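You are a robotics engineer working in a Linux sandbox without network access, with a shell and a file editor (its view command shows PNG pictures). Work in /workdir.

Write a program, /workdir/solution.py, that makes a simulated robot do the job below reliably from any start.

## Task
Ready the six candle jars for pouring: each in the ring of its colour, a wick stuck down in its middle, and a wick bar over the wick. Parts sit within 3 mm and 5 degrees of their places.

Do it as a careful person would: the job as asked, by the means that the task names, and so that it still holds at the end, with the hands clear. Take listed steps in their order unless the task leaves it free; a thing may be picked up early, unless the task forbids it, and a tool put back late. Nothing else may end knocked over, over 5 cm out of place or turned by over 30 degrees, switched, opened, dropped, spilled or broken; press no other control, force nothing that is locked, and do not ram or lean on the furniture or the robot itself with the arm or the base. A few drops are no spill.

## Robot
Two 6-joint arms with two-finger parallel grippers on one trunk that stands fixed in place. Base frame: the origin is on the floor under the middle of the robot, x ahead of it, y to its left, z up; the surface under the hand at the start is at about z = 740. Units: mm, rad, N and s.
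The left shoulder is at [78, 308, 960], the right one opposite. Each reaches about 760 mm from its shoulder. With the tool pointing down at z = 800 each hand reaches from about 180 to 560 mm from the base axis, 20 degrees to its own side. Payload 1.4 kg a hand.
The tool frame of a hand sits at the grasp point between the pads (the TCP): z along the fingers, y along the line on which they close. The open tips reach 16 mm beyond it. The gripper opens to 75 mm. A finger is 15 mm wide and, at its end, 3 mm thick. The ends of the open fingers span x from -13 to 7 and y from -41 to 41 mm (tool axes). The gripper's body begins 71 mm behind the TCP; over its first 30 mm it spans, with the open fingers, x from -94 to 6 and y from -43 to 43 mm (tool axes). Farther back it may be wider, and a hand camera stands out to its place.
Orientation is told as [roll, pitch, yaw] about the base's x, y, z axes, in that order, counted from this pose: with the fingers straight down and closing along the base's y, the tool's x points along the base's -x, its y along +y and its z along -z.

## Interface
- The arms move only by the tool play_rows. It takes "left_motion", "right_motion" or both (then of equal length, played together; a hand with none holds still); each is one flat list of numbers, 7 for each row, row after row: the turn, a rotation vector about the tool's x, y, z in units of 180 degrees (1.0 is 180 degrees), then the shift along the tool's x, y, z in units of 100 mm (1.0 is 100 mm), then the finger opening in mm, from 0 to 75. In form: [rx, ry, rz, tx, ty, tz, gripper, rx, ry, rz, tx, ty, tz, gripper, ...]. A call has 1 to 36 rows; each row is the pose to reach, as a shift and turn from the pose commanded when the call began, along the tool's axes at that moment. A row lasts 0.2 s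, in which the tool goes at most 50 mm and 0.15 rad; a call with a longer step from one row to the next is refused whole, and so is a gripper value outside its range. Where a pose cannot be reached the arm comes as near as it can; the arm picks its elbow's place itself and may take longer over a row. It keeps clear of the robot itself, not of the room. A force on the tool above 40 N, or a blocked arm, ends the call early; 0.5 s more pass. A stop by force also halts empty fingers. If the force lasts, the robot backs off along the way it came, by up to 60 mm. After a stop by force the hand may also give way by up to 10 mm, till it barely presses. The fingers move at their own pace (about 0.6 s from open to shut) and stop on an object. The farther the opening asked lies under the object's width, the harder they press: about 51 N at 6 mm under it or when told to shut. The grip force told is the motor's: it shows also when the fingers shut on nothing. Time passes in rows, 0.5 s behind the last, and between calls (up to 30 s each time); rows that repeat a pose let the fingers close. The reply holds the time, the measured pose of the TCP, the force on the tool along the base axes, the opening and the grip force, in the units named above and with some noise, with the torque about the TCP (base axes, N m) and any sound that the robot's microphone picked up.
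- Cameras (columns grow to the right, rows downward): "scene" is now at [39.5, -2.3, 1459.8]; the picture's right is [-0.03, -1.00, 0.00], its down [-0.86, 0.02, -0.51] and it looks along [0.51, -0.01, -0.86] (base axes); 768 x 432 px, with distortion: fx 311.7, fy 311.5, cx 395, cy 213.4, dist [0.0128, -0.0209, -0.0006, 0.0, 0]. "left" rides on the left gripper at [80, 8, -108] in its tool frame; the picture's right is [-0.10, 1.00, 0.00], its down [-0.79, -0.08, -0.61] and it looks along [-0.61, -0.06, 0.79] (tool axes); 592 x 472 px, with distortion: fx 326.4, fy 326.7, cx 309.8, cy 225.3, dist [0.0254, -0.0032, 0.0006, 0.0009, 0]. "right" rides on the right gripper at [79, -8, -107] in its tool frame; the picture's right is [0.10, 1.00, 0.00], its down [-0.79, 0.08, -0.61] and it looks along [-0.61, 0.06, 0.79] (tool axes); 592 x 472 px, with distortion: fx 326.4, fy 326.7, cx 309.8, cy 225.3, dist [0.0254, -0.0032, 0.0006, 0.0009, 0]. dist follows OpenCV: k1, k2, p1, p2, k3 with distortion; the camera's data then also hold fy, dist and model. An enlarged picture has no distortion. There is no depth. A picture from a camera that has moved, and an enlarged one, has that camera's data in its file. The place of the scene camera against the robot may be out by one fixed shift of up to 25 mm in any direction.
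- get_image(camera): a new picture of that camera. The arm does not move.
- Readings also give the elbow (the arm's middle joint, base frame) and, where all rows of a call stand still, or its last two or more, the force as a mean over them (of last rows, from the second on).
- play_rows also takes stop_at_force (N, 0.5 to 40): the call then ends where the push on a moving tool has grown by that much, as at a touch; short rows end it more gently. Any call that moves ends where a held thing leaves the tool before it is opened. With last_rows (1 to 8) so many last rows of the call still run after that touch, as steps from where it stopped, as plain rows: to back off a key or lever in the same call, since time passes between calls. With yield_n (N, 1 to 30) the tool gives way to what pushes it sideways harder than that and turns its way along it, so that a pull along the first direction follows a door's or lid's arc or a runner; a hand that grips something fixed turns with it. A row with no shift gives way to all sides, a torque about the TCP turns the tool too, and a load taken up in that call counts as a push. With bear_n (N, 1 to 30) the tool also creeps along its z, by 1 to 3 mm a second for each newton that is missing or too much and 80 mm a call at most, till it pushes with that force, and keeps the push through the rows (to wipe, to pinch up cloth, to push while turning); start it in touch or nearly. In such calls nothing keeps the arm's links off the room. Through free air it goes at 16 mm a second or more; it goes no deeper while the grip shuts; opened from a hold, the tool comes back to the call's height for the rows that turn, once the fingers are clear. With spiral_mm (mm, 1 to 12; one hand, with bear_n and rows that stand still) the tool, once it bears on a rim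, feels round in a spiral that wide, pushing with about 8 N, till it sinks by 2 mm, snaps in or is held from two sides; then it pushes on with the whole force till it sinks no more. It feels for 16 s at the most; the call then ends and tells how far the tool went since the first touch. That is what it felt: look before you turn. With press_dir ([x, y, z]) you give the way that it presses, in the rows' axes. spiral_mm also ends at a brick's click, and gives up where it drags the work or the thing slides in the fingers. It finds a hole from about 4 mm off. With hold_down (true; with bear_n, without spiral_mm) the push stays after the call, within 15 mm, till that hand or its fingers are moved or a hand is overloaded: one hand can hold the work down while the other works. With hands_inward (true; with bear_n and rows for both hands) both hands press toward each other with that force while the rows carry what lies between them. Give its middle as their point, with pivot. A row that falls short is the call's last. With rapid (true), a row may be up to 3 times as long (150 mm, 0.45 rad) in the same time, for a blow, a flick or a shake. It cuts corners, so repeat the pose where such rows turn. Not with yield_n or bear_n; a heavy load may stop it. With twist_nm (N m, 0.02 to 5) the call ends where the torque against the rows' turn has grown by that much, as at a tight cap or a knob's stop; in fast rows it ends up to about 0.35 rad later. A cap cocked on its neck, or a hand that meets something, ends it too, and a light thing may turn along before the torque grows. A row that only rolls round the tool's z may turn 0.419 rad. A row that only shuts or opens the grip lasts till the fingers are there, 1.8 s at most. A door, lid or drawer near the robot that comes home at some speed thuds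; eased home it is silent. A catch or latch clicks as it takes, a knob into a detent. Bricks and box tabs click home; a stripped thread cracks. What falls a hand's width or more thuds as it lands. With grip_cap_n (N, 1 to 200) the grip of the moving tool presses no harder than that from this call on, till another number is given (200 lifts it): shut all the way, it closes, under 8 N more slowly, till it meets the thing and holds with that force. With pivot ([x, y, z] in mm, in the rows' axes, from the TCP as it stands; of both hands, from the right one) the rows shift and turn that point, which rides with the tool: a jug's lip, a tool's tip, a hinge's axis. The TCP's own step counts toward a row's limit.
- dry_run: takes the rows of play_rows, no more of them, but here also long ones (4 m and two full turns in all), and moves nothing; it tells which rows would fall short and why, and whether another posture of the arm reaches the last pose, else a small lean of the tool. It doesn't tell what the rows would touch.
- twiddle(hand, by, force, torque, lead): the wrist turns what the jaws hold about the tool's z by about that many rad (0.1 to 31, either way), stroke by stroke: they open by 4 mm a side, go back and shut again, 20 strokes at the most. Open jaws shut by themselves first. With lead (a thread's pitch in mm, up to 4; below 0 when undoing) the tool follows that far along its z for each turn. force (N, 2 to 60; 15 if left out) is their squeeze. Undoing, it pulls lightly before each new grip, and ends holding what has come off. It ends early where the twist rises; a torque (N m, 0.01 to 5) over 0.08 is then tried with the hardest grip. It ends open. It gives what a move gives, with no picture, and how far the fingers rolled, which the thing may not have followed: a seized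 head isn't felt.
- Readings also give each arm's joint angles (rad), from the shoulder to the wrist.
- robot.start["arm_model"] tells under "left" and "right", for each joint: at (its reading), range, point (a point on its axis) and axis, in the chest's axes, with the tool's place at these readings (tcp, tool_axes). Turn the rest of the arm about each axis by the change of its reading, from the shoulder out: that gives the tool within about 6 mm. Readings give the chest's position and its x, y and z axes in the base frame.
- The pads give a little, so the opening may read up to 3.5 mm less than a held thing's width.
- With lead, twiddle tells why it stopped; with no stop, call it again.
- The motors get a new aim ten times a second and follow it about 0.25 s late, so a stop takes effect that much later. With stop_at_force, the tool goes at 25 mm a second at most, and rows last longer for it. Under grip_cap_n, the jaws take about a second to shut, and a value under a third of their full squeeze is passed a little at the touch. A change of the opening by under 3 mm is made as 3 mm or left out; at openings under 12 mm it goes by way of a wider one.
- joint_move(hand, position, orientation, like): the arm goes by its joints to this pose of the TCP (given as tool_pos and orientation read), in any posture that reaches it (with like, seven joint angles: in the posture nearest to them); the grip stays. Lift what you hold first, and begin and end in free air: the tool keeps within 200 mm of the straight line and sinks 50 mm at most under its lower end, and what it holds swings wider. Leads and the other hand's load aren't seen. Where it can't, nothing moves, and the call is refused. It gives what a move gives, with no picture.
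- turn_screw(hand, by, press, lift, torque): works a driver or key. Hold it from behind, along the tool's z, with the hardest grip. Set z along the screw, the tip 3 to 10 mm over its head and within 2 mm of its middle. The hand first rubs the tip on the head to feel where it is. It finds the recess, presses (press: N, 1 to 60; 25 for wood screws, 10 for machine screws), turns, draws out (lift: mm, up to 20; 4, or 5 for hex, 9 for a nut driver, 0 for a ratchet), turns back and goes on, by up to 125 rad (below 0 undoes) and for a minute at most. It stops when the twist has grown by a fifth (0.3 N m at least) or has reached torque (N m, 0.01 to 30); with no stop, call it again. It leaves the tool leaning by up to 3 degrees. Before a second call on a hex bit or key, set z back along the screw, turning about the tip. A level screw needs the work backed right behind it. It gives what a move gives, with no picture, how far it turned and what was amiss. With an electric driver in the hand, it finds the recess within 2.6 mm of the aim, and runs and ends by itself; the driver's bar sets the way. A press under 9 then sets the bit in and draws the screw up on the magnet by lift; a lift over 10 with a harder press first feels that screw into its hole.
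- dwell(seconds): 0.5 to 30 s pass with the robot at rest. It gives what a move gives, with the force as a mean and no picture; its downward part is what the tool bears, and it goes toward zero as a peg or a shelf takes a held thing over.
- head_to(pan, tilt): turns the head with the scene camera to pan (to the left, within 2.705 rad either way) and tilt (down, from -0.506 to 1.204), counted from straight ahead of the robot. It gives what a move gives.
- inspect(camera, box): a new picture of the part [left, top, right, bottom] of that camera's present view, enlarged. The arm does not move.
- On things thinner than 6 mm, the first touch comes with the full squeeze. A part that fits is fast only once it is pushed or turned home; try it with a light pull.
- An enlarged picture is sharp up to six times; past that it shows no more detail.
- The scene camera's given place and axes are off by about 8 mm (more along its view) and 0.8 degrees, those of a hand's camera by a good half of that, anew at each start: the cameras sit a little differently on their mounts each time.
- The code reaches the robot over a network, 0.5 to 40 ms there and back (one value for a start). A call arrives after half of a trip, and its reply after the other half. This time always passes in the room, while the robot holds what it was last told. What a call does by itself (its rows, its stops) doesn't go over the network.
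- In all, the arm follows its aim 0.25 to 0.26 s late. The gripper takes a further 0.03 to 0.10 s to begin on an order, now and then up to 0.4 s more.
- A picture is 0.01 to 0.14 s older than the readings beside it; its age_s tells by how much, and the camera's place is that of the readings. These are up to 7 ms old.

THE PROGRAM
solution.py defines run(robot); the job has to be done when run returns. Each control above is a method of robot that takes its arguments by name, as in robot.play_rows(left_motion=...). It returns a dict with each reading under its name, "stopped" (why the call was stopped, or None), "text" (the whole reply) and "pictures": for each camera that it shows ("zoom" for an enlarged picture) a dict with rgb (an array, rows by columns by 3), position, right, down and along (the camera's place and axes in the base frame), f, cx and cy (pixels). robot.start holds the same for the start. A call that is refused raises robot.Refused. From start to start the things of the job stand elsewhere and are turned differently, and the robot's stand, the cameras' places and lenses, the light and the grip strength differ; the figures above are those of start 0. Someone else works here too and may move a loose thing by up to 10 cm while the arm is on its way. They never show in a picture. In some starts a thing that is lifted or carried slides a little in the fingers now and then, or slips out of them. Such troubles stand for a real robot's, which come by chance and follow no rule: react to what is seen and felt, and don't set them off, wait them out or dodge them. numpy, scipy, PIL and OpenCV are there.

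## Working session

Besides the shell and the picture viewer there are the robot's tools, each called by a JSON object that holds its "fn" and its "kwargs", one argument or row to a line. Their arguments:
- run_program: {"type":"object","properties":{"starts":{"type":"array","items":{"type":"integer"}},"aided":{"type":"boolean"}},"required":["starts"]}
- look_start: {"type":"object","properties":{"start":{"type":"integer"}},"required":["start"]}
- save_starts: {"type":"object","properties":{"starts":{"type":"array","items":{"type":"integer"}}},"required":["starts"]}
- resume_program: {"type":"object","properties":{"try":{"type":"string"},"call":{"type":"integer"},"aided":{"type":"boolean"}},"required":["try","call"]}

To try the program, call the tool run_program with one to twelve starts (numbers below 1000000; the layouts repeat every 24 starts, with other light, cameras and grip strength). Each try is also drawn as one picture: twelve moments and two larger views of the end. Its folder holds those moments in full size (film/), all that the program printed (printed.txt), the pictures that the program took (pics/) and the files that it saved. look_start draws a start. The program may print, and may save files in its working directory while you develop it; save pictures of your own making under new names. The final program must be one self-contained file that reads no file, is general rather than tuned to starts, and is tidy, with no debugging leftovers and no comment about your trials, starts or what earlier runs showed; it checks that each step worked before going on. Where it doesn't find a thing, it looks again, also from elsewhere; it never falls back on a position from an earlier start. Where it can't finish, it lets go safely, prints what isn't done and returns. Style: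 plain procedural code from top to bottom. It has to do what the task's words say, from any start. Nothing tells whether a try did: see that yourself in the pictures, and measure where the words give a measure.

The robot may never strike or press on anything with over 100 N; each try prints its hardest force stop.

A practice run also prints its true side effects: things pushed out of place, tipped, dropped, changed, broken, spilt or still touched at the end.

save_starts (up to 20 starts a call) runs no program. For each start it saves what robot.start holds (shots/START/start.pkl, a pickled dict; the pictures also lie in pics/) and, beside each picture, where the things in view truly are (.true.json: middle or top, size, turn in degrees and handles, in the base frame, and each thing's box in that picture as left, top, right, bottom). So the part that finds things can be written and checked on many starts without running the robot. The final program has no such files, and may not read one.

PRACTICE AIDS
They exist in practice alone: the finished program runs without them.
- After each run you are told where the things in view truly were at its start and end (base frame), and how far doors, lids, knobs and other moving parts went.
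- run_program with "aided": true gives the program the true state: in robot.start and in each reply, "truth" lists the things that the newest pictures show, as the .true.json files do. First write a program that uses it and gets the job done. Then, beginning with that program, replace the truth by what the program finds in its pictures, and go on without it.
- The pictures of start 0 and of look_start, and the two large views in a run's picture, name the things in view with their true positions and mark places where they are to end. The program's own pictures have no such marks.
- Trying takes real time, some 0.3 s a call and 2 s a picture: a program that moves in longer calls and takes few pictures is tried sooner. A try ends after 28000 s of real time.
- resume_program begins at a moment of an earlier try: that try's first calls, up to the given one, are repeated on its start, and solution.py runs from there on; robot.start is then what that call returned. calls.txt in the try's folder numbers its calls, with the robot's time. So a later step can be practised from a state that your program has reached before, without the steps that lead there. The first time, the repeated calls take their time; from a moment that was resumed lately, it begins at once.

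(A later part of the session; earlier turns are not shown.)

```bash
cd /workdir && cat src/g_hands.py
```

```text
# ---------------------------------------------------------------- picking up and setting down
# While a part is held, arm.hold is its pose in the tool's axes. The pads centre what they hold, so
# held parts show by how much the fingers lie beside where the calibration has them: arm.aside.

WEIGHT = {"jar": 1.0, "wick": 0.0, "bar": 0.1}
GRIP_RANGE = {"jar": (51.0, 61.0), "wick": (0.8, 6.0), "bar": (12.5, 20.0)}
MISFIT_ACCEPTED = {"jar": 0.9, "wick": 0.65, "bar": 0.65}


def travel(scene, arm, goal, load=None):
    """Takes the hand, with the thing that it holds, to a posture in free air."""
    points = apply(arm.hold, part_skin(load.kind)) if load else np.zeros((0, 3))
    follow(arm, [[q] for q in route(arm, goal, obstacles(scene, load), points)])


def park(scene, arm):
    if np.abs(arm.q - parked(arm)).max() > 0.1:
        travel(scene, arm, parked(arm))
        synchronise(arm)


def slide(arm, tool, pace=0.5, free=True):
    follow(arm, [straight(arm, tool_pose(arm), tool)], pace, free)


def rise(arm, height):
    slide(arm, shifted(tool_pose(arm), height * EZ), free=False)


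def held_pose(arm):
    return tool_pose(arm) @ arm.hold


def holds(arm, kind):
    return GRIP_RANGE[kind][0] < arm.width < GRIP_RANGE[kind][1]


def check_grip(arm, kind):
    if not holds(arm, kind):
        raise Trouble("the fingers do not hold the %s" % kind)


def grip(arm, kind):
    set_grip(arm, 0)
    check_grip(arm, kind)


def unstick(arm, wick):
    """Rocks a held wick, so that its glue does not take the jar along."""
    q, wick.stuck = arm.q.copy(), False
    for turn in (0.022, 0.0):
        follow(arm, [[q + [0, 0, 0, 0, turn, 0]]], 0.3, False)


def hover_over(scene, stance):
    """Takes the open hand to a stance's height above it, and gives the view from there."""
    stance.arm.grip = stance.opening
    travel(scene, stance.arm, nearest_joints(stance.arm, shifted(stance.tool, stance.lift * EZ)))
    return look(stance.arm)


def see_again(scene, view, thing):
    """Where a view from the hand shows a thing that is about to be taken."""
    if thing.ring is not None:
        seen = see_seated(scene, view, thing.kind, thing.ring, thing.pose)
        if seen is None:
            thing.good = None
            raise Trouble("the %s is not seen at its ring" % thing.kind)
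        return seen
    seen = recognise(scene, view, thing.kind, thing.pose, 0.12, 0.7)
    note("pick", view, thing.kind, thing.pose, seen and seen.pose, seen and seen.support)  # DEV
    if seen is None:
        scene.misses.append(thing.pose)
        raise Trouble("the %s is not where it was" % thing.kind)
    return seen.pose


def reach_for(scene, thing, stance):
    """Brings the open fingers round a thing, and moves the stance to where the thing is found."""
    arm, kind = stance.arm, thing.kind
    seen = see_again(scene, hover_over(scene, stance), thing)
    change, thing.pose = upright(seen) @ inv(upright(thing.pose)), seen
    stance.tool, stance.part = change @ stance.tool, change @ stance.part
    slide(arm, shifted(stance.tool, 7 * EZ))
    aim(arm, TCP, stance.tool[:3, 3], 1.0)
    sink(arm, TCP, stance.tool[2, 3])
    miss = tool_pose(arm)[:3, 3] - stance.tool[:3, 3]
    note("reached", None, miss)  # DEV
    if miss[2] > 3:
        sink(arm, TCP, stance.tool[2, 3])
    if tool_pose(arm)[2, 3] > stance.tool[2, 3] + 5:
        raise Trouble("the fingers do not get down to the %s" % kind)


def take(scene, thing, stance):
    """Grips a thing. The pads centre it and turn it their way, but leave its swing between them as it is."""
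    arm = stance.arm
    reach_for(scene, thing, stance)
    grip(arm, thing.kind)
    planned = inv(stance.tool) @ stance.part
    arm.hold = nudged(planned, step_to(planned, inv(tool_pose(arm)) @ stance.part) * [1, 0, 1, 0, 1, 0])
    note("grip", None, thing.kind, arm.hold[:3, 3], arm.width)  # DEV
    arm.load = WEIGHT[thing.kind]
    for other in stack(scene, thing.ring) if thing.ring is not None else ():
        other.stuck = False
    if thing.kind == "wick" and thing.ring is not None:
        unstick(arm, thing)
    thing.ring = thing.good = None


def turn_bar(scene, thing, stance):
    """Turns a lying bar: open fingers close on it and open again, shut ones push its end round."""
    arm = stance.arm
    reach_for(scene, thing, stance)
    thing.pose = stance.part
    if stance.opening:
        set_grip(arm, 0)
        note("pinch", None, stance.arm.width)  # DEV
        let_go(arm, arm.width + 15, stance.lift)
    else:
        slide(arm, shifted(stance.tool, stance.stroke), 0.2)
        note("swung", None, tool_pose(arm)[:3, 3] - stance.tool[:3, 3] - stance.stroke)  # DEV
        rise(arm, stance.lift)


def let_go(arm, opening, lift):
    set_grip(arm, min(opening, OPEN))
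    arm.hold, arm.load = None, 0.0
    rise(arm, lift)


def see_load(arm, kind, inside=None):
    """Takes a picture and corrects the hold by it; the part may have slid and swung between the pads.

    A bar may be seen end-on and a wick may be hidden inside a jar; then the grip alone shows that they are held.
    """
    check_grip(arm, kind)
    view = look(arm)
    T, hidden = view.tool @ arm.hold, inside and jar_wall(view, inside.pose)
    swing = np.r_[np.cross(view.tool[:3, 1], view.tool[:3, :3] @ arm.hold[:3, 3]), view.tool[:3, 1]]
    fits = []
    for slip, sway in ((0.2, 0.2),) if inside else ((2.5, 1.5), (6.0, 6.0)):
        spread = np.c_[leeway((slip, 1.2, slip), (0.7 * DEG, 0, 0.7 * DEG), view.tool[:3, :3]), swing * sway * DEG]
        fits.append(fit(view, kind, T, spread, hidden))
        note("held", view, kind, T, fits[-1].pose, fits[-1].support, fits[-1].count)  # DEV
    seen = fits[-1] if fits[-1].support > fits[0].support + 0.07 else fits[0]
    if seen.support > 0.45:
        arm.hold = inv(view.tool) @ seen.pose
        if kind != "bar":
            arm.aside += 0.4 * (apply(arm.hold, GRIP_HEIGHT[kind] * EZ)[1] - arm.aside)
    elif kind != "bar" and not inside:
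        raise Trouble("the %s is not seen in the hand" % kind)
    view.masked |= cover(view, [apply(view.tool @ arm.hold, piece) for piece in PIECES[kind]])
    return view


def goal_for(scene, view, kind, ring):
    goal = see_goal(scene, view, kind, ring)
    if goal is None:
        raise Trouble("the jar is not seen in its ring")
    return goal[:3, 3]


def bring(arm, stance, place, pace=0.5):
    """Takes the held part straight to a place, turned as planned."""
    slide(arm, pose(place, stance.part[:3, :3]) @ inv(arm.hold), pace)


def carry_over(scene, thing, stance, aside=0.0):
    part = shifted(stance.part, stance.lift * EZ + aside)
    travel(scene, stance.arm, nearest_joints(stance.arm, part @ inv(stance.arm.hold)), thing)


def lower(arm, goal, depth, tolerance):
    """Lowers the held part's foot through goal and on by depth, and gives how far above goal it ends."""
    foot = arm.hold[:3, 3]
    miss = aim(arm, foot, goal, tolerance)
    note("aimed", None, miss, held_pose(arm)[:3, 3] - goal)  # DEV
    sink(arm, foot, goal[2] - depth)
    note("sunk", None, held_pose(arm)[:3, 3] - goal, lean(held_pose(arm)) / DEG)  # DEV
    return held_pose(arm)[2, 3] - goal[2]


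def set_down(scene, thing, stance):
    """Sets the held thing down on the table or the card."""
    arm = stance.arm
    carry_over(scene, thing, stance)
    bring(arm, stance, stance.part[:3, 3] + 8 * EZ)
    lower(arm, stance.part[:3, 3], 1.5, 2.0)
    thing.pose = stance.part
    let_go(arm, RELEASE_OPENING[thing.kind], stance.lift)


def place_jar(scene, stance, ring, aside):
    arm = stance.arm
    goal = goal_for(scene, see_load(arm, "jar"), "jar", ring)
    for _ in range(3):
        bring(arm, stance, goal + (POCKET_DEPTH + 8) * EZ)
        goal = goal_for(scene, see_load(arm, "jar"), "jar", ring) + aside
        lower(arm, goal + (POCKET_DEPTH - 2) * EZ, 2.0, 0.6)
        glide(arm, arm.hold[:3, 3], goal - 1.5 * EZ)
        note("down", None, held_pose(arm)[:3, 3] - goal, lean(held_pose(arm)) / DEG)  # DEV
        if held_pose(arm)[2, 3] < goal[2] + POCKET_DEPTH / 2:
            return
    raise Trouble("the jar does not go into its ring")


def stand_wick(arm, goal):
    """Stands the held wick on the floor of a jar, and gives by how much it misses the goal."""
    lower(arm, goal, 1.0, 0.5)
    for _ in range(3):
        if np.linalg.norm(held_pose(arm)[:2, 3] - goal[:2]) > 1.0:
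            glide(arm, arm.hold[:3, 3], goal + 6 * EZ)
            lower(arm, goal, 1.0, 0.5)
    return (held_pose(arm)[:3, 3] - goal) * [1, 1, 0]


def place_wick(scene, stance, ring):
    arm = stance.arm
    goal = goal_for(scene, see_load(arm, "wick"), "wick", ring)
    bring(arm, stance, goal + 8 * EZ)
    return stand_wick(arm, goal_for(scene, see_load(arm, "wick", seated(scene, "jar", ring)), "wick", ring))


def slot_offset(stance):
    """How far the middle of the slot lies beside that of the underside, for a bar that is held rolled."""
    return BAR_HEIGHT / 2 * (stance.part[:3, 2] * [1, 1, 0])


def see_wick(scene, view, ring):
    """Corrects a seated wick's place by a view from the hand, and gives what was measured."""
    seen, wick = measure(scene, view, "wick", ring), seated(scene, "wick", ring)
    if seen is None:
        wick.good = None
        raise Trouble("the wick is not seen in its jar")
    wick.pose = seen.pose
    return seen


def thread_bar(scene, stance, ring):
    """Brings the bar's slot down over the wick's tip."""
    arm, slot = stance.arm, slot_offset(stance)
    wick = see_wick(scene, see_load(arm, "bar"), ring)
    seated(scene, "wick", ring).stuck = False
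    tip = apply(wick.shown, WICK_HEIGHT * EZ)
    goal = apply(wick.goal, (SEAT_HEIGHT["bar"] - SEAT_HEIGHT["wick"]) * EZ)
    bring(arm, stance, tip - slot + 7 * EZ)
    lower(arm, tip - slot / 2, 5.0, 0.7)
    bring(arm, stance, goal - slot + 10 * EZ, 0.25)
    if held_pose(arm)[2, 3] > tip[2] - 8:
        raise Trouble("the bar does not go over the wick")


def land_bar(scene, stance, ring):
    """Sets the threaded bar on the jar's rim; held rolled, it touches with its lower edge first."""
    goal = goal_for(scene, see_load(stance.arm, "bar"), "bar", ring)
    touch = BAR_HALF[1] * np.sin(lean(stance.part))
    lower(stance.arm, goal - slot_offset(stance) + (touch + 2.5) * EZ, 2.5, 0.6)


def check_seat(scene, view, thing):
    """Settles by a view from the hand whether a part sits well, sits amiss, or is not at its seat at all."""
    seen = measure(scene, view, thing.kind, thing.ring) or measure(scene, view, thing.kind, thing.ring, STRAY_LEEWAY)
    thing.looks += 1
    if seen is None:
        if thing.looks >= MOST_LOOKS:
            scene.misses.append(thing.pose)
            lost = KINDS[KINDS.index(thing.kind):]
            scene.things = [other for other in scene.things if other.ring != thing.ring or other.kind not in lost]
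        raise Trouble("the %s is not seen at its place" % thing.kind)
    note("CHECK", None, thing.kind, thing.ring, seen.misfit, lean(seen.pose) / DEG)  # DEV
    tries = scene.tries[thing.kind, thing.ring]
    caught = thing.kind == "jar" and lean(seen.pose) > CAUGHT and tries < 4 and len(stack(scene, thing.ring)) == 1
    accepted = np.clip(MISFIT_ACCEPTED[thing.kind] + 0.1 * (tries - 1), 0.65, 0.9)
    thing.pose, thing.good = seen.pose, seen.misfit < accepted and not caught


def place(scene, thing, stance, ring, threaded):
    """Seats the held thing and looks whether it sits well. A bar may be on its wick already."""
    arm, kind, off = stance.arm, thing.kind, 0.0
    if threaded:
        bring(arm, stance, held_pose(arm)[:3, 3] + 9 * EZ, 0.25)
    elif kind == "bar":
        carry_over(scene, thing, stance, -20 * np.sign(stance.part[0, 1]) * stance.part[:3, 1])
        thread_bar(scene, stance, ring)
    else:
        carry_over(scene, thing, stance)
    if kind == "jar":
        place_jar(scene, stance, ring, np.clip(20 * thing.pose[:3, 2], -0.8, 0.8) * [1, 1, 0])
    elif kind == "wick":
        off = place_wick(scene, stance, ring)
    else:
        land_bar(scene, stance, ring)
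    thing.pose = shifted(seat(scene, kind, ring), goal_shift(scene, kind, ring) + off)
    thing.ring, thing.good, thing.looks = ring, None, 0
    scene.tries[kind, ring] += 1
    let_go(arm, stance.opening, stance.lift)
    check_seat(scene, look(arm), thing)


# ---------------------------------------------------------------- sticking a wick down
# The glue takes only under a firm, straight push, and lets go if the wick is tilted by half a degree.

PRESS, PRESS_TRIES, DRIFT_ALLOWED, PLUNGE_ALLOWED = 8.0, 3, 0.5, 9.0
WELL_CENTRED = 1.5
HOLD_BACK, EASE = None, 1  # DEV


def reach_for_wick(scene, wick, stance):
    """Brings the open fingertips round a seated wick's end, and gives what was seen of the wick."""
    arm, point = stance.arm, PINCH + [0, stance.arm.aside, 0]
    stance.tool = pinch_pose(wick.pose, stance.tool[:3, :3])
    slide(arm, shifted(stance.tool, 8 * EZ))
    seen = see_wick(scene, look(arm), wick.ring)
    end = apply(seen.shown, PINCH_HEIGHT * EZ)
    for _ in range(4):
        aim(arm, point, end, 0.45, 0.2 * DEG)
        sink(arm, point, end[2], free=True)
        relax(arm, 3)
        miss = apply(tool_pose(arm), point) - end
        note("at wick", None, miss @ rz(heading(-stance.tool[:3, 0])), tool_pose(arm)[2, 1] / DEG)  # DEV
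        if miss[2] < 3.5:
            return seen
    raise Trouble("the fingers do not get down to the wick")


def centre_wick(scene, wick, stance):
    """Lifts a seated wick a little and sets it down in the middle."""
    arm, seen = stance.arm, reach_for_wick(scene, wick, stance)
    grip(arm, "wick")
    arm.hold = inv(tool_pose(arm)) @ seen.shown
    arm.hold[1, 3] += arm.aside - apply(arm.hold, PINCH_HEIGHT * EZ)[1]
    unstick(arm, wick)
    glide(arm, arm.hold[:3, 3], held_pose(arm)[:3, 3] + 6 * EZ)
    wick.pose = shifted(wick.pose, (seen.goal - seen.shown)[:3, 3] + stand_wick(arm, seen.goal[:3, 3]))
    note("CENTRED", None, wick.ring, (seen.shown - seen.goal)[:3, 3], held_pose(arm)[:3, 3] - seen.goal[:3, 3])  # DEV
    set_grip(arm, stance.opening)
    arm.hold = None


def pinch_place(scene, arm, ring):
    """Where the fingertips are against a jar, by the hand's camera."""
    view = look(arm)
    jar = see_seated(scene, view, "jar", ring, seated(scene, "jar", ring).pose, STEADY_LEEWAY)
    if jar is None:
        raise Trouble("the jar is not seen in its ring")
    return apply(view.tool, PINCH) - apply(jar, JAR_HEIGHT * EZ)


def press_once(scene, wick, stance):
    """Pinches a seated wick's end and presses it down; tells whether it was pressed hard and straight enough."""
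    arm = stance.arm
    reach_for_wick(scene, wick, stance)
    start = pinch_place(scene, arm, wick.ring)
    q0 = arm.q.copy()  # DEV
    grip(arm, "wick")
    q1, f0, roll = arm.q.copy(), arm.force[2], tool_pose(arm)[2, 1] / DEG  # DEV
    foot = PINCH - PINCH_HEIGHT * tool_pose(arm)[2, :3]
    bear_down(arm, foot, PRESS)
    drift, felt = (pinch_place(scene, arm, wick.ring) - start) * [1, 1, 0], arm.force[2]
    q2 = arm.q.copy()  # DEV
    if HOLD_BACK: bear_down(arm, foot, HOLD_BACK); note("held back", None, (pinch_place(scene, arm, wick.ring) - start) @ rz(heading(-stance.tool[:3, 0])), arm.force[2])  # DEV
    height, arm.grip = apply(tool_pose(arm), PINCH)[2], stance.opening
    held = apply(tool_pose(arm), PINCH)  # DEV
    relax(arm, EASE + int(abs(np.sum((arm.command - arm.q)[1:4])) > 0.42))
    plunge = height - apply(tool_pose(arm), PINCH)[2]
    wick.pose = shifted(wick.pose, drift)
    note("PRESSED", None, wick.ring, PRESS, f0, felt, drift @ rz(heading(-stance.tool[:3, 0])), roll, HOLD_BACK, start[2] - 26, (apply(tool_pose(arm), PINCH) - held) @ rz(heading(-stance.tool[:3, 0])), np.arccos(-stance.tool[2, 2]) / DEG, elbow_bend(q0) / DEG, (q1 - q0) * 1e3, (q2 - q1) * 1e3, plunge)  # DEV
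    on_bar = plunge > PLUNGE_ALLOWED and seated(scene, "bar", wick.ring)
    return felt > 0.6 * PRESS and np.linalg.norm(drift) < DRIFT_ALLOWED and not on_bar


def check_wick(scene, arm, wick):
    """Looks whether a wick and its bar sit well. A view does not tell how far away a wick is, so it takes two."""
    view, parts = look(arm), stack(scene, wick.ring)[1:]
    for thing in parts:
        thing.looks, thing.good = 0, None
    for thing in parts:
        check_seat(scene, view, thing)
    stance = side_stance(scene, arm, wick.pose, unit((wick.pose - view.camera)[:3, 3] * [1, 1, 0]))
    if stance:
        before = wick.pose  # DEV
        travel(scene, arm, stance.q)
        wick.good = None
        check_seat(scene, look(arm), wick)
        note("SIDE", None, wick.ring, (before - seated(scene, "jar", wick.ring).pose)[:2, 3], (wick.pose - seated(scene, "jar", wick.ring).pose)[:2, 3], wick_truth(wick))  # DEV


def press_wick(scene, wick):
    """Sticks a seated wick down in the middle of its jar."""
    stance = press_stance(scene, wick)
    scene.tries["press", wick.ring] += 1
    if stance is None:
        raise Trouble("no hand can press the wick of ring %d" % (wick.ring + 1))
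    arm = stance.arm
    for other in scene.arms:
        if other is not arm:
            park(scene, other)
    scene.setbacks.append(stance.tool)
    arm.grip, wick.stuck = stance.opening, False
    travel(scene, arm, nearest_joints(arm, shifted(stance.tool, stance.lift * EZ)))
    try:
        off = (wick.pose - seat(scene, "wick", wick.ring))[:3, 3] - goal_shift(scene, "wick", wick.ring)
        if np.linalg.norm(off[:2]) > WELL_CENTRED:
            centre_wick(scene, wick, stance)
        wick.stuck = any(press_once(scene, wick, stance) for _ in range(PRESS_TRIES))
    finally:
        if arm.grip < stance.opening:
            arm.grip, arm.hold = stance.opening, None
            relax(arm, 2)
        wick.good = None
        slide(arm, shifted(stance.tool, stance.lift * EZ))
    check_wick(scene, arm, wick)
    if wick.stuck and wick.good:
        scene.setbacks.pop()
        scene.tries["press", wick.ring] = 0
```

```bash
cd /workdir && cat src/h_job.py src/f_plan.py
```

```text
# ---------------------------------------------------------------- the job

PATIENCE = 14  # rounds that may pass without one more part sitting well
MOST_SEARCHES = 3
MOST_PRESSES = 3


def set_up(scene):
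    """Gets the arms out of the way, finds the board, and calibrates both arms against it."""
    for arm in scene.arms:
        synchronise(arm)
        follow(arm, [[parked(arm)]])
    find_board(scene)
    scene.poster = find_poster(scene)
    for arm in scene.arms:
        calibrate_arm(arm, scene.board)


def report(trouble):
    print("Setback: %s." % trouble)
    note("SETBACK", None, str(trouble))  # DEV


def back_off(scene, move):
    """After a setback: sets down what the hand still holds, or else just clears away."""
    arm, thing = move.pick.arm, move.thing
    try:
        if arm.hold is not None and holds(arm, thing.kind):
            rise(arm, max(5.0, BOARD_TOP + WICK_HEIGHT + 8 - held_pose(arm)[2, 3]))
            spot = cheapest(there.get(move.pick.hold) for there in ways_to_leave(scene, thing))
            set_down(scene, thing, spot or move.pick)
            return
    except Trouble as trouble:
        report(trouble)
    let_go(arm, arm.width + 14, 45.0)


def make_move(scene, move):
    """Carries a move out, and tells whether it went without a setback."""
    note("MOVE", None, move.thing.kind, move.thing.pose, move.ring, move.pick.arm.hand, move.cost, move.pick.tool, move.place and move.place.tool)  # DEV
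    thing, stance = move.thing, move.pick
    threaded = thing.kind == "bar" and thing.ring is not None and thing.ring == move.ring
    try:
        if move.place is None:
            scene.setbacks.append(stance.tool)
            turn_bar(scene, thing, stance)
            return True
        take(scene, thing, stance)
        if not threaded:
            rise(stance.arm, stance.lift)
            check_grip(stance.arm, thing.kind)
        stance = move.place
        if move.ring is None:
            set_down(scene, thing, stance)
        else:
            place(scene, thing, stance, move.ring, threaded)
        return True
    except Trouble as trouble:
        report(trouble)
        scene.setbacks.append(stance.tool)
        scene.tries["setback", thing.kind] += 1
        back_off(scene, move)
        return False


def look_at_seat(scene, thing):
    """Checks a seated part that is in doubt with a hand's camera, each time from another side."""
    top = stack(scene, thing.ring)[-1]
    stance = cheapest(all_stances(scene, top.kind, top.pose, "place", top).values())
    note("DOUBT", None, thing.kind, thing.ring)  # DEV
    if stance is None:
        thing.good = False
        return
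    scene.setbacks.append(stance.tool)
    check_seat(scene, hover_over(scene, stance), thing)


def hand_views(scene, arm):
    """Views of the table from a hand."""
    for yaw, reach in ((35, 250), (35, 430), (0, 430), (0, 250), (-40, 250), (-40, 430)):
        R = rz(SIDE[arm.hand] * yaw * DEG)
        tool = pose(shoulder(arm.hand) + R @ [reach, 0, -50], R @ tool_axes(0, 5 * DEG))
        if stance_cost(arm, tool, 0, [arm.grip], obstacles(scene)) < np.inf:
            travel(scene, arm, joints_for(arm, tool))
            yield look(arm)


def search_for(scene, kind):
    """Looks for missing parts from elsewhere: in other parts of the scene camera's view, then with the hands."""
    scene.tries["search", kind] += 1
    scene.misses += [thing.pose for thing in of_kind(scene, kind)
                     if thing.ring is None and not misses_at(scene, thing.pose) and not ways_to_take(scene, thing)]
    for x, y in product((300, 720), (520, 0, -520)):
        if is_short(scene, kind):
            view = zoom_on_table(scene, x, y, (220, 280))
            note("SEARCH", view, kind)  # DEV
            add_confirmed(scene, finds(scene, [(view, candidates(scene, view, kind))], kind))
    for arm in scene.arms:
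        for view in hand_views(scene, arm) if is_short(scene, kind) else ():
            note("SEARCH", view, kind)  # DEV
            add_loose(scene, finds(scene, [(view, candidates(scene, view, kind))], kind))
            if not is_short(scene, kind):
                break
        park(scene, arm)


def choose_move(scene, kind):
    """The next move toward seating the parts of this kind; where there is none, missing parts are searched for."""
    while open_rings(scene, kind):
        move = (preparing_move(scene) if kind == "jar" else None) or next_move(scene, kind)
        if move or scene.tries["search", kind] >= MOST_SEARCHES:
            return move
        search_for(scene, kind)
    return None


def wicks_to_press(scene):
    """The seated wicks that are off their middle or not stuck down. Threading a bar may undo the glue."""
    stacks = [stack(scene, ring) for ring in range(len(RINGS)) if scene.tries["press", ring] < MOST_PRESSES]
    return [parts[1] for parts in stacks if len(parts) > 1 and parts[0].good
            and (not parts[1].good or parts[-1].good and not parts[1].stuck)]


def one_round(scene):
    """Looks the table over and does the next thing; tells whether there was anything to do."""
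    for arm in scene.arms:
        park(scene, arm)
    survey(scene)
    note("SURVEY", None, [sum(t.ring is None for t in of_kind(scene, k)) for k in KINDS], "%.0f s" % time.process_time())  # DEV
    LOG.append(("things", pickle.dumps([scene.things, scene.board, scene.cards, scene.poster, [a.calibration for a in scene.arms]])))  # DEV
    doubtful = [thing for ring in range(len(RINGS)) for thing in stack(scene, ring) if thing.good is None]
    if doubtful:
        look_at_seat(scene, doubtful[0])
        return True
    move = None if wicks_to_press(scene) else next(filter(None, (choose_move(scene, kind) for kind in KINDS)), None)
    if move and not make_move(scene, move):
        return True
    wicks = wicks_to_press(scene)
    for wick in wicks:
        press_wick(scene, wick)
    return bool(move or wicks)


def run(robot):
    scene = SimpleNamespace(robot=robot, arms=[make_arm(robot, hand) for hand in SIDE], things=[], cards=[],
                            setbacks=[], misses=[], tries=Counter())
    SCENES.append(scene)  # DEV
    try:
        set_up(scene)
    except Trouble as trouble:
        print("Nothing is done: %s." % trouble)
        return
    progress = [0]
    while len(progress) - np.argmax(progress) <= PATIENCE:
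        try:
            if not one_round(scene):
                break
        except Trouble as trouble:
            report(trouble)
        progress.append(sum(bool(thing.good) for thing in scene.things))
    for kind in KINDS:
        for ring in range(len(RINGS)):
            if not is_done(scene, kind, ring):
                print("Not done: the %s of ring %d." % (kind, ring + 1))
            elif kind == "wick" and not seated(scene, kind, ring).stuck:
                print("Not done: the wick of ring %d may not be stuck down." % (ring + 1))
# ---------------------------------------------------------------- planning
# A hold tells how a hand has a part: how far the fingers are tilted, and for a bar how far off its
# middle they are. A stance is a pose of the tool for picking up or setting down with such a hold.

TILTS = np.array([5, 15, 25, 33, 40, 46, 51, 56, 62]) * DEG
RIGHTING_TILTS = np.array([-39, -34, 5, 25, 40, 51, 56]) * DEG  # some are a quarter turn apart
GRIP_HEIGHT = {"jar": 42.0, "wick": 70.0, "bar": 19.5}
THICKNESS = {"jar": 2 * JAR_FLANK[1], "wick": 2 * WICK_RADIUS, "bar": 2 * BAR_HALF[1]}
PICK_OPENING = {"jar": OPEN, "wick": 28.0, "bar": 38.0}
RELEASE_OPENING = {"jar": 68.0, "wick": 16.0, "bar": 27.0}
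PICK_LIFT = {"jar": 48.0, "wick": 42.0, "bar": 42.0}
PLACE_LIFT = {"jar": 45.0, "wick": 64.0, "bar": 44.0}
DETOUR = {"jar": 15.0, "wick": 60.0, "bar": 15.0}
FLAT_VIEW = {"jar": 0.0, "wick": 8.0, "bar": 45.0}  # what it costs when the camera sees a seat almost edge-on
SEAT_ROOM = {"jar": 36.0, "wick": 28.0, "bar": 42.0}
AWKWARD = 25.0  # the cost of a pick above which a bar is first turned
PINCH, PINCH_HEIGHT = np.array([1.5, 0, 12.0]), 80.0  # where the fingertips hold a wick's end to press it down
PRESS_OPENING, PRESS_LIFT = 18.0, 30.0
SAFE_GAP = 14.0
SWELLING = np.array([0, 0, 0, 0, 0, 8.0, 0, 18.0])  # added to low obstacles that the hand travels over


def is_done(scene, kind, ring):
    return any(thing.ring == ring and thing.good for thing in of_kind(scene, kind))


def own_body(arm):
    """The arm's foot and its half of the robot's stand."""
    T = base_error(arm.hand, arm.calibration)
    return [column(T @ pose(shoulder(arm.hand)), 1020.0, thickness=60.0),
            column(T @ pose([0, 210 * SIDE[arm.hand], 0]), 860.0, (158, 210))]


def room(scene):
    """The fixed obstacles. Beyond the things of the job there may be walls, so that counts as blocked."""
    y = [thing.pose[1, 3] for thing in scene.things]
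    left, right = max(y + [330]) + 120, min(y + [-330]) - 120
    far = max([thing.pose[0, 3] for thing in scene.things] + [760]) + 65
    walls = [column(pose([500, side, 0]), TALL, (500, 100)) for side in (left + 100, right - 100)]
    walls.append(column(pose([far + 100, 0, 0]), TALL, (100, 1000)))
    return floors(scene) + scene.poster + walls + [c for arm in scene.arms for c in own_body(arm)]


def obstacles(scene, *without):
    things = [thing for thing in scene.things if not any(thing is other for other in without)]
    return np.array(room(scene) + [c for thing in things for c in columns_of(thing.kind, thing.pose)])


def strain(q):
    """How awkward a posture is: a nearly straight arm and a bent wrist make the tool unsteady."""
    bend = elbow_bend(q) / DEG
    return max(0.0, 42 - bend) ** 2 / 50 + max(0.0, 30 - bend) ** 2 / 25 + (q[4] / 0.6) ** 2 + (q[5] / 1.3) ** 2


def stance_cost(arm, tool, lift, widths, columns):
    """The cost of coming straight down to this pose with the fingers at these widths; infinite if that won't do."""
    q, above = joints_for(arm, tool), joints_for(arm, shifted(tool, lift * EZ))
    if not (within_limits(q, 0.1) and within_limits(above, 0.1)):
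        return np.inf
    body = apply(tool, hand_skin(arm.hand, widths[0])[1])
    body_gap = min(clearance(columns, body), body[:, 2].min() - TABLE)
    if body_gap < 5:
        return np.inf
    finger_gap = min(clearance(columns, apply(tool, hand_skin(arm.hand, width)[0]), 10.0) for width in widths)
    if finger_gap < 2.5:
        return np.inf
    return (strain(q) + strain(above)) / 2 + (20 - body_gap) ** 2 / 16 + (10 - finger_gap) ** 2 / 10


def ways_round(arm, kind, T, purpose):
    """The ways in which the hand can stand at a part: offset along it, yaw, roll, and what that costs."""
    outward = heading(T[:3, 3] - shoulder(arm.hand))
    if kind != "bar":
        ways = [(0, outward + swing * DEG, 0, 0) for swing in (0, 15, -15, 30, -30, 50, -50, 70, -70, 90, -90)]
        return ways + [(7, outward, 0, 10)] * (kind == "jar")
    along = outward + wrap(heading(T[:3, 0]) - outward, np.pi)
    ends = (along, along - np.copysign(np.pi, along - outward))
    if purpose == "turn":
        return [(offset, yaw + askew * DEG, 0, (offset / 12) ** 2) for askew in (55, -55, 40, -40, 25, -25)
                for offset in (0, 14, 28, 40) if offset + abs(askew) < 70 for yaw in ends]
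    if purpose == "pick":
        return [(offset, yaw, 0, (offset / 12) ** 2) for offset in (4, 12, 20, 30, 40) for yaw in ends]
    return [(offset, yaw, np.copysign(roll, wrap(outward - yaw)) * DEG, (roll / 3.5) ** 2)
            for offset in (4, 12, 20) for yaw in ends for roll in (0, 4, 7, 10, 12, 14)]


def tried_before(scene, tool):
    """What it costs that the tool has had setbacks in this pose."""
    return 6 * sum(np.all(np.abs(tool - other)[:3] < [0.2, 0.2, 0.2, 12]) for other in scene.setbacks)


def stances(scene, arm, kind, T, purpose, columns):
    """For each hold, the best stance in which this arm can pick, place or turn a part at T."""
    lift = (PLACE_LIFT if purpose == "place" else PICK_LIFT)[kind]
    opening = {"pick": PICK_OPENING[kind], "place": RELEASE_OPENING[kind], "turn": OPEN}[purpose]
    best = {}
    for offset, yaw, roll, extra in ways_round(arm, kind, T, purpose):
        for tilt in TILTS:
            part = pose(T[:3, 3], rz(yaw) @ rx(roll))
            tool = part @ pose([-offset, 0, GRIP_HEIGHT[kind]], tool_axes(0, tilt))
            hold, least = (arm.hand, tilt, offset), extra + (tilt / 0.5) ** 2 + tried_before(scene, tool)
            if purpose == "place" and tilt > 42 * DEG:
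                least += FLAT_VIEW[kind]
            bound = best[hold].cost if hold in best else np.inf
            if least + strain(joints_for(arm, tool)) < bound:
                cost = least + stance_cost(arm, tool, lift, (opening, THICKNESS[kind]), columns)
                if cost < bound:
                    best[hold] = SimpleNamespace(arm=arm, hold=hold, part=part, tool=tool, lift=lift, opening=opening,
                                                 cost=cost)
    return best


def all_stances(scene, kind, T, purpose, without):
    """The stances of both arms, as if one thing were not there. A wick that goes through the bar is no obstacle."""
    threaded = [wick for wick in of_kind(scene, "wick") if kind == "bar" and np.linalg.norm((wick.pose - T)[:2, 3]) < 10]
    columns = obstacles(scene, without, *threaded)
    return {hold: stance for arm in scene.arms for hold, stance in stances(scene, arm, kind, T, purpose, columns).items()}


def ways_to_right(arm, T, tilt):
    """The yaws of the hand at a jar that is being stood up, each with the jar's axes against it and what that costs.

    A lying jar is taken across, even a little askew, or end to end by fingers that reach past its middle.
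    """
    if not is_lying(T):
        return [(way[1], rz(np.pi / 2), 0) for way in ways_round(arm, "jar", T, "place")]
    x, y, _ = np.eye(3)
    ways = [(y, end * x, askew, abs(askew) / 2) for end in (1, -1) for askew in (0, 20, -20)]
    ways += [(x, end * y, 0, 10) for end in (1, -1) if tilt > 45 * DEG]
    return [(heading(T[:3, 2]) - heading(axis) + askew * DEG, np.c_[side, np.cross(axis, side), axis], extra)
            for side, axis, askew, extra in ways]


def righting_stances(scene, jar, T):
    """For each hold, the best stance for a jar at T that is being stood up."""
    columns, best, lift = obstacles(scene, jar), {}, PLACE_LIFT["jar"]
    for arm, tilt in product(scene.arms, RIGHTING_TILTS):
        for yaw, axes, extra in ways_to_right(arm, T, tilt):
            endwise = abs(axes[1, 2])
            grasp = (JAR_HEIGHT / 2 if endwise else GRIP_HEIGHT["jar"]) * EZ
            part = pose(apply(T, grasp), rz(yaw) @ axes) @ pose(-grasp)
            tool = pose(apply(T, grasp), tool_axes(yaw, tilt)) @ pose(14 * endwise * EZ)
            hold = (arm.hand, *np.round(part[:3, 2] @ tool[:3, :3], 2), endwise * tilt)
            cost = extra + stance_cost(arm, tool, lift, (OPEN, THICKNESS["jar"]), columns) + tried_before(scene, tool)
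            if cost < (best[hold].cost if hold in best else np.inf):
                best[hold] = SimpleNamespace(arm=arm, hold=hold, part=part, tool=tool, lift=lift, opening=OPEN, cost=cost)
    return best


def ways_to_take(scene, thing):
    """The stances for picking a thing up; a bar comes off its wick the way that it went on."""
    if is_lying(thing.pose):
        return righting_stances(scene, thing, thing.pose)
    on_wick = thing.kind == "bar" and thing.ring is not None
    return all_stances(scene, thing.kind, thing.pose, "place" if on_wick else "pick", thing)


def pinch_pose(T, R):
    """The pose of the tool, turned to R, in which the fingertips are at the end of a wick at T."""
    return pose(apply(T, PINCH_HEIGHT * EZ), R) @ pose(-PINCH)


def press_stance(scene, wick):
    """The best stance for pinching a seated wick's end. At some tilts the wrist can't be levelled without shifting it."""
    columns, found = obstacles(scene, wick), []
    for arm, tilt in product(scene.arms, TILTS[np.abs(TILTS - 15 * DEG) > 5 * DEG]):
        for _, yaw, _, _ in ways_round(arm, "wick", wick.pose, "press"):
            tool = pinch_pose(wick.pose, tool_axes(yaw, tilt))
            cost = stance_cost(arm, tool, PRESS_LIFT, (PRESS_OPENING, THICKNESS["wick"]), columns)
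            cost += (tilt / 0.5) ** 2 + (joints_for(arm, tool)[4] / 0.15) ** 2 + tried_before(scene, tool)
            if cost < np.inf:
                found.append(SimpleNamespace(arm=arm, tool=tool, lift=PRESS_LIFT, opening=PRESS_OPENING, cost=cost))
    return cheapest(found)


def side_stance(scene, arm, T, sight):
    """The best posture from which the hand's camera sees a seated wick at T from across a line of sight."""
    rng, rough = np.random.default_rng(0), []
    outward = heading(T[:3, 3] - shoulder(arm.hand))
    for swing, tilt, spin, ahead, aside, distance in rng.uniform([-1, 0, -1.8, -0.4, -0.45, 170],
                                                                 [1, 1.1, 1.8, -0.15, 0.45, 250], (2500, 6)):
        R = tool_axes(outward + swing, tilt) @ rz(spin)
        ray = R @ unit(np.array([ahead, aside, 1]))
        across = np.cross(unit(ray * [1, 1, 0]), sight)[2]
        if abs(across) > 0.8 and 30 * DEG < np.arcsin(-ray[2]) < 58 * DEG:
            tool = pose(apply(T, JAR_HEIGHT * EZ) - distance * ray - R @ CAMERA, R)
            rough.append(SimpleNamespace(tool=tool, q=joints_for(arm, tool), cost=60 / across ** 2 + distance / 20))
    rough = sorted((way for way in rough if within_limits(way.q, 0.1)), key=lambda way: way.cost + strain(way.q))[:25]
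    for way in rough:
        way.cost += stance_cost(arm, way.tool, 0, [arm.grip], obstacles(scene) + SWELLING)
    return cheapest(way for way in rough if way.cost < np.inf)


def cheapest(options):
    return min(filter(None, options), key=lambda option: option.cost, default=None)


def least_cost(stances):
    return min((stance.cost for stance in stances.values()), default=np.inf)


def carry(thing, picks, places, ring=None, extra=0.0):
    """The best way to take a thing from one of these stances to another with the same hold."""
    return cheapest(SimpleNamespace(thing=thing, pick=picks[hold], place=places[hold], ring=ring,
                                    cost=picks[hold].cost + places[hold].cost + extra) for hold in picks if hold in places)


def free_spots(scene, thing):
    """Places on the bare table, with room around them, those first that both arms reach well."""
    places = grid((270, -330), (520, 331), 20.0, TABLE)
    gaps = plan_distances(obstacles(scene, thing), places).min(0)
    order = np.argsort(np.linalg.norm(places[:, :2] - [350, 0], axis=1) - 3 * np.minimum(gaps, 80))
    spots = []
    for place in places[order][gaps[order] > 45]:
        if all(np.linalg.norm(place - other) > 80 for other in spots):
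            spots.append(place)
    return [pose(place, rz(yaw * DEG)) for place in spots[:8] for yaw in ((0, 40, -40) if thing.kind == "bar" else (0,))]


def ways_to_leave(scene, thing):
    """For each free spot, the stances for setting a thing down there."""
    return [all_stances(scene, thing.kind, spot, "pick", thing) for spot in free_spots(scene, thing)]


def carry_by_stages(scene, thing, picks, places):
    """The first half of a carry that sets the thing down on the way, to take it anew."""
    options = []
    for there in ways_to_leave(scene, thing):
        onward = carry(thing, there, places)
        options.append(onward and carry(thing, picks, there, extra=onward.cost + DETOUR[thing.kind]))
    return cheapest(options)


def stand_up(scene, jar):
    """The best move toward standing a lying jar on a free spot; it may first have to be laid down another way round."""
    picks, spots = ways_to_take(scene, jar), free_spots(scene, jar)
    standing = [righting_stances(scene, jar, spot) for spot in spots]
    options = [carry(jar, picks, there) for there in standing]
    for spot, yaw in product(spots[:5], range(0, 360, 45)):
        laid = righting_stances(scene, jar, spot @ pose(R=rz(yaw * DEG)) @ pose([0, JAR_HEIGHT / 2, 0]) @ ON_SIDE)
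        onward = cheapest(carry(jar, laid, there) for there in standing)
        options.append(onward and carry(jar, picks, laid, extra=onward.cost + DETOUR["jar"]))
    return cheapest(options)


def swing_stance(scene, thing):
    """The best stance from which the shut fingers can push the nearer end of a bar round toward the robot."""
    columns, found, lift = obstacles(scene, thing), [], PICK_LIFT["bar"]
    for arm, tilt in product(scene.arms, TILTS):
        outward = unit((thing.pose[:3, 3] - shoulder(arm.hand)) * [1, 1, 0])
        along = -np.sign(thing.pose[:3, 0] @ outward) * thing.pose[:3, 0]
        across = unit(outward - (outward @ along) * along)
        start = thing.pose[:3, 3] + (BAR_HALF[0] + 9) * along - 9 * across + (GRIP_HEIGHT["bar"] - 1) * EZ
        tool, stroke = pose(start, tool_axes(heading(start - shoulder(arm.hand)), tilt)), -38 * along - 30 * across
        cost = sum(stance_cost(arm, shifted(tool, share * stroke), lift, [0], columns) for share in (0, 1))
        part = pose(thing.pose[:3, 3] - 15 * along, rz(heading(along - across)))
        if cost < np.inf and abs(along @ outward) < 0.7:
            found.append(SimpleNamespace(arm=arm, hold=None, part=part, tool=tool, lift=lift, opening=0, stroke=stroke,
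                                         cost=cost + tried_before(scene, tool)))
    return cheapest(found)


def turn_handy(scene, thing):
    """The best way to make a bar easy to take: by closing the fingers on it askew or, failing that, by a push."""
    pinches, options = sorted(all_stances(scene, "bar", thing.pose, "turn", thing).values(), key=lambda way: way.cost), []
    for stance in pinches[:8] or filter(None, [swing_stance(scene, thing)]):
        then = least_cost(all_stances(scene, "bar", stance.part, "pick", thing))
        options.append(SimpleNamespace(thing=thing, pick=stance, place=None, ring=None, cost=stance.cost + min(then, 200)))
    return cheapest(options)


def in_the_way(scene, kind, ring):
    """The uppermost thing that is on or near a seat, other than the parts that belong under it."""
    centre, below = seat(scene, kind, ring)[None, :3, 3], KINDS[:KINDS.index(kind)]
    things = [thing for thing in scene.things if not (thing.ring == ring and thing.kind in below)
              and plan_distances(columns_of(thing.kind, thing.pose), centre).min() < SEAT_ROOM[kind]]
    return max(things, key=lambda thing: KINDS.index(thing.kind), default=None)


def clear_away(scene, thing):
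    picks = ways_to_take(scene, thing)
    return cheapest(carry(thing, picks, there) for there in ways_to_leave(scene, thing))


def move_to(scene, kind, ring, things, picks):
    """The best move toward seating one of these things, which can be picked from these stances, at a ring."""
    there = in_the_way(scene, kind, ring)
    if there and (there.kind != kind or ring not in there.rings):
        return clear_away(scene, there)
    places = all_stances(scene, kind, seat(scene, kind, ring), "place", there)
    suited = [(thing, stances) for thing, stances in zip(things, picks)
              if thing is there or (not there and thing.ring is None and ring in thing.rings)]
    move = cheapest(carry(thing, stances, places, ring) for thing, stances in suited)
    if places and (move is None or (move.cost > least_cost(places) + DETOUR[kind] + 8 and not there)):
        easiest = sorted((pair for pair in suited if pair[1]), key=lambda pair: least_cost(pair[1]))[:2]
        move = cheapest([move] + [carry_by_stages(scene, thing, stances, places) for thing, stances in easiest])
    return move


def fetch_early(scene, thing):
    """A move toward bringing out a loose part if it would be hard to get at once the board is full, else None."""
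    if apply(inv(scene.board), thing.pose[:3, 3])[0] < 0:
        return None
    full = [make_thing(kind, seat(scene, kind, ring), ring) for kind in KINDS[:2] for ring in range(len(RINGS))]
    later = SimpleNamespace(**{**vars(scene), "things": scene.things + full})
    now = least_cost(ways_to_take(scene, thing))
    if least_cost(ways_to_take(later, thing)) < max(AWKWARD, now + 5):
        return None
    handier = turn_handy(scene, thing) if thing.kind == "bar" and now > AWKWARD else None
    return handier if handier and handier.cost < now else clear_away(scene, thing)


def preparing_move(scene):
    """What comes before the next jar is seated: standing up a lying jar, or fetching a part from behind the board."""
    loose = sorted((thing for thing in scene.things if thing.ring is None), key=lambda thing: -lean(thing.pose))
    moves = ((stand_up if is_lying(thing.pose) else fetch_early)(scene, thing) for thing in loose)
    return next(filter(None, moves), None)


def open_rings(scene, kind):
    """The rings at which a part of this kind comes next."""
    return [ring for ring in range(len(RINGS)) if not is_done(scene, kind, ring)
            and all(is_done(scene, other, ring) for other in KINDS[:KINDS.index(kind)])]


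def next_move(scene, kind):
    """The best move toward seating one more part of this kind, the far row first; None if there is none."""
    rings = open_rings(scene, kind)
    things = [thing for thing in of_kind(scene, kind) if rings and not thing.good]
    picks = [ways_to_take(scene, thing) for thing in things]
    move = next(filter(None, (move_to(scene, kind, ring, things, picks) for ring in rings)), None)
    if kind == "bar" and (move is None or move.pick.cost > AWKWARD and move.thing.ring is None):
        handier = cheapest(turn_handy(scene, thing) for thing, stances in zip(things, picks)
                           if thing.ring is None and least_cost(stances) > AWKWARD)
        if handier and (move is None or handier.cost < move.pick.cost):
            return handier
    return move


def raised(q, angle):
    """The posture with the shoulder raised, and the wrist keeping the tool's tilt as far as it can."""
    return np.clip(q + [0, -angle, 0, angle, 0, 0], Q_MIN, Q_MAX - 0.02)


def route(arm, goal, columns, load):
    """A joint path to goal, no higher than it must be to keep the hand and its load clear."""
    points, options = np.vstack([*hand_skin(arm.hand, arm.grip), load]), []
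    swollen = columns + np.outer(columns[:, -1] < 1000, SWELLING)

    def least_gap(a, b, columns):
        placed = (apply(tool_pose(arm, q), points) for q in np.linspace(a, b, int(np.abs(b - a).max() / 0.02) + 2))
        return min(min(clearance(columns, at, SAFE_GAP), at[:, 2].min() - TABLE) for at in placed)

    for height in np.arange(0, 330, 25):
        up, over = (raised(q, max(0.0, TABLE + 75 + height - tool_pose(arm, q)[2, 3]) / 400) for q in (arm.q, goal))
        short = SAFE_GAP - least_gap(up, over, swollen)
        for end, top in ((arm.q, up), (goal, over)):
            short += max(0.0, least_gap(end, end, columns) - least_gap(end, top, columns) - 2)
        options.append((short, height, [up, over, goal]))
        if short <= 0:
            break
    return min(options, key=lambda option: option[:2])[2]
```

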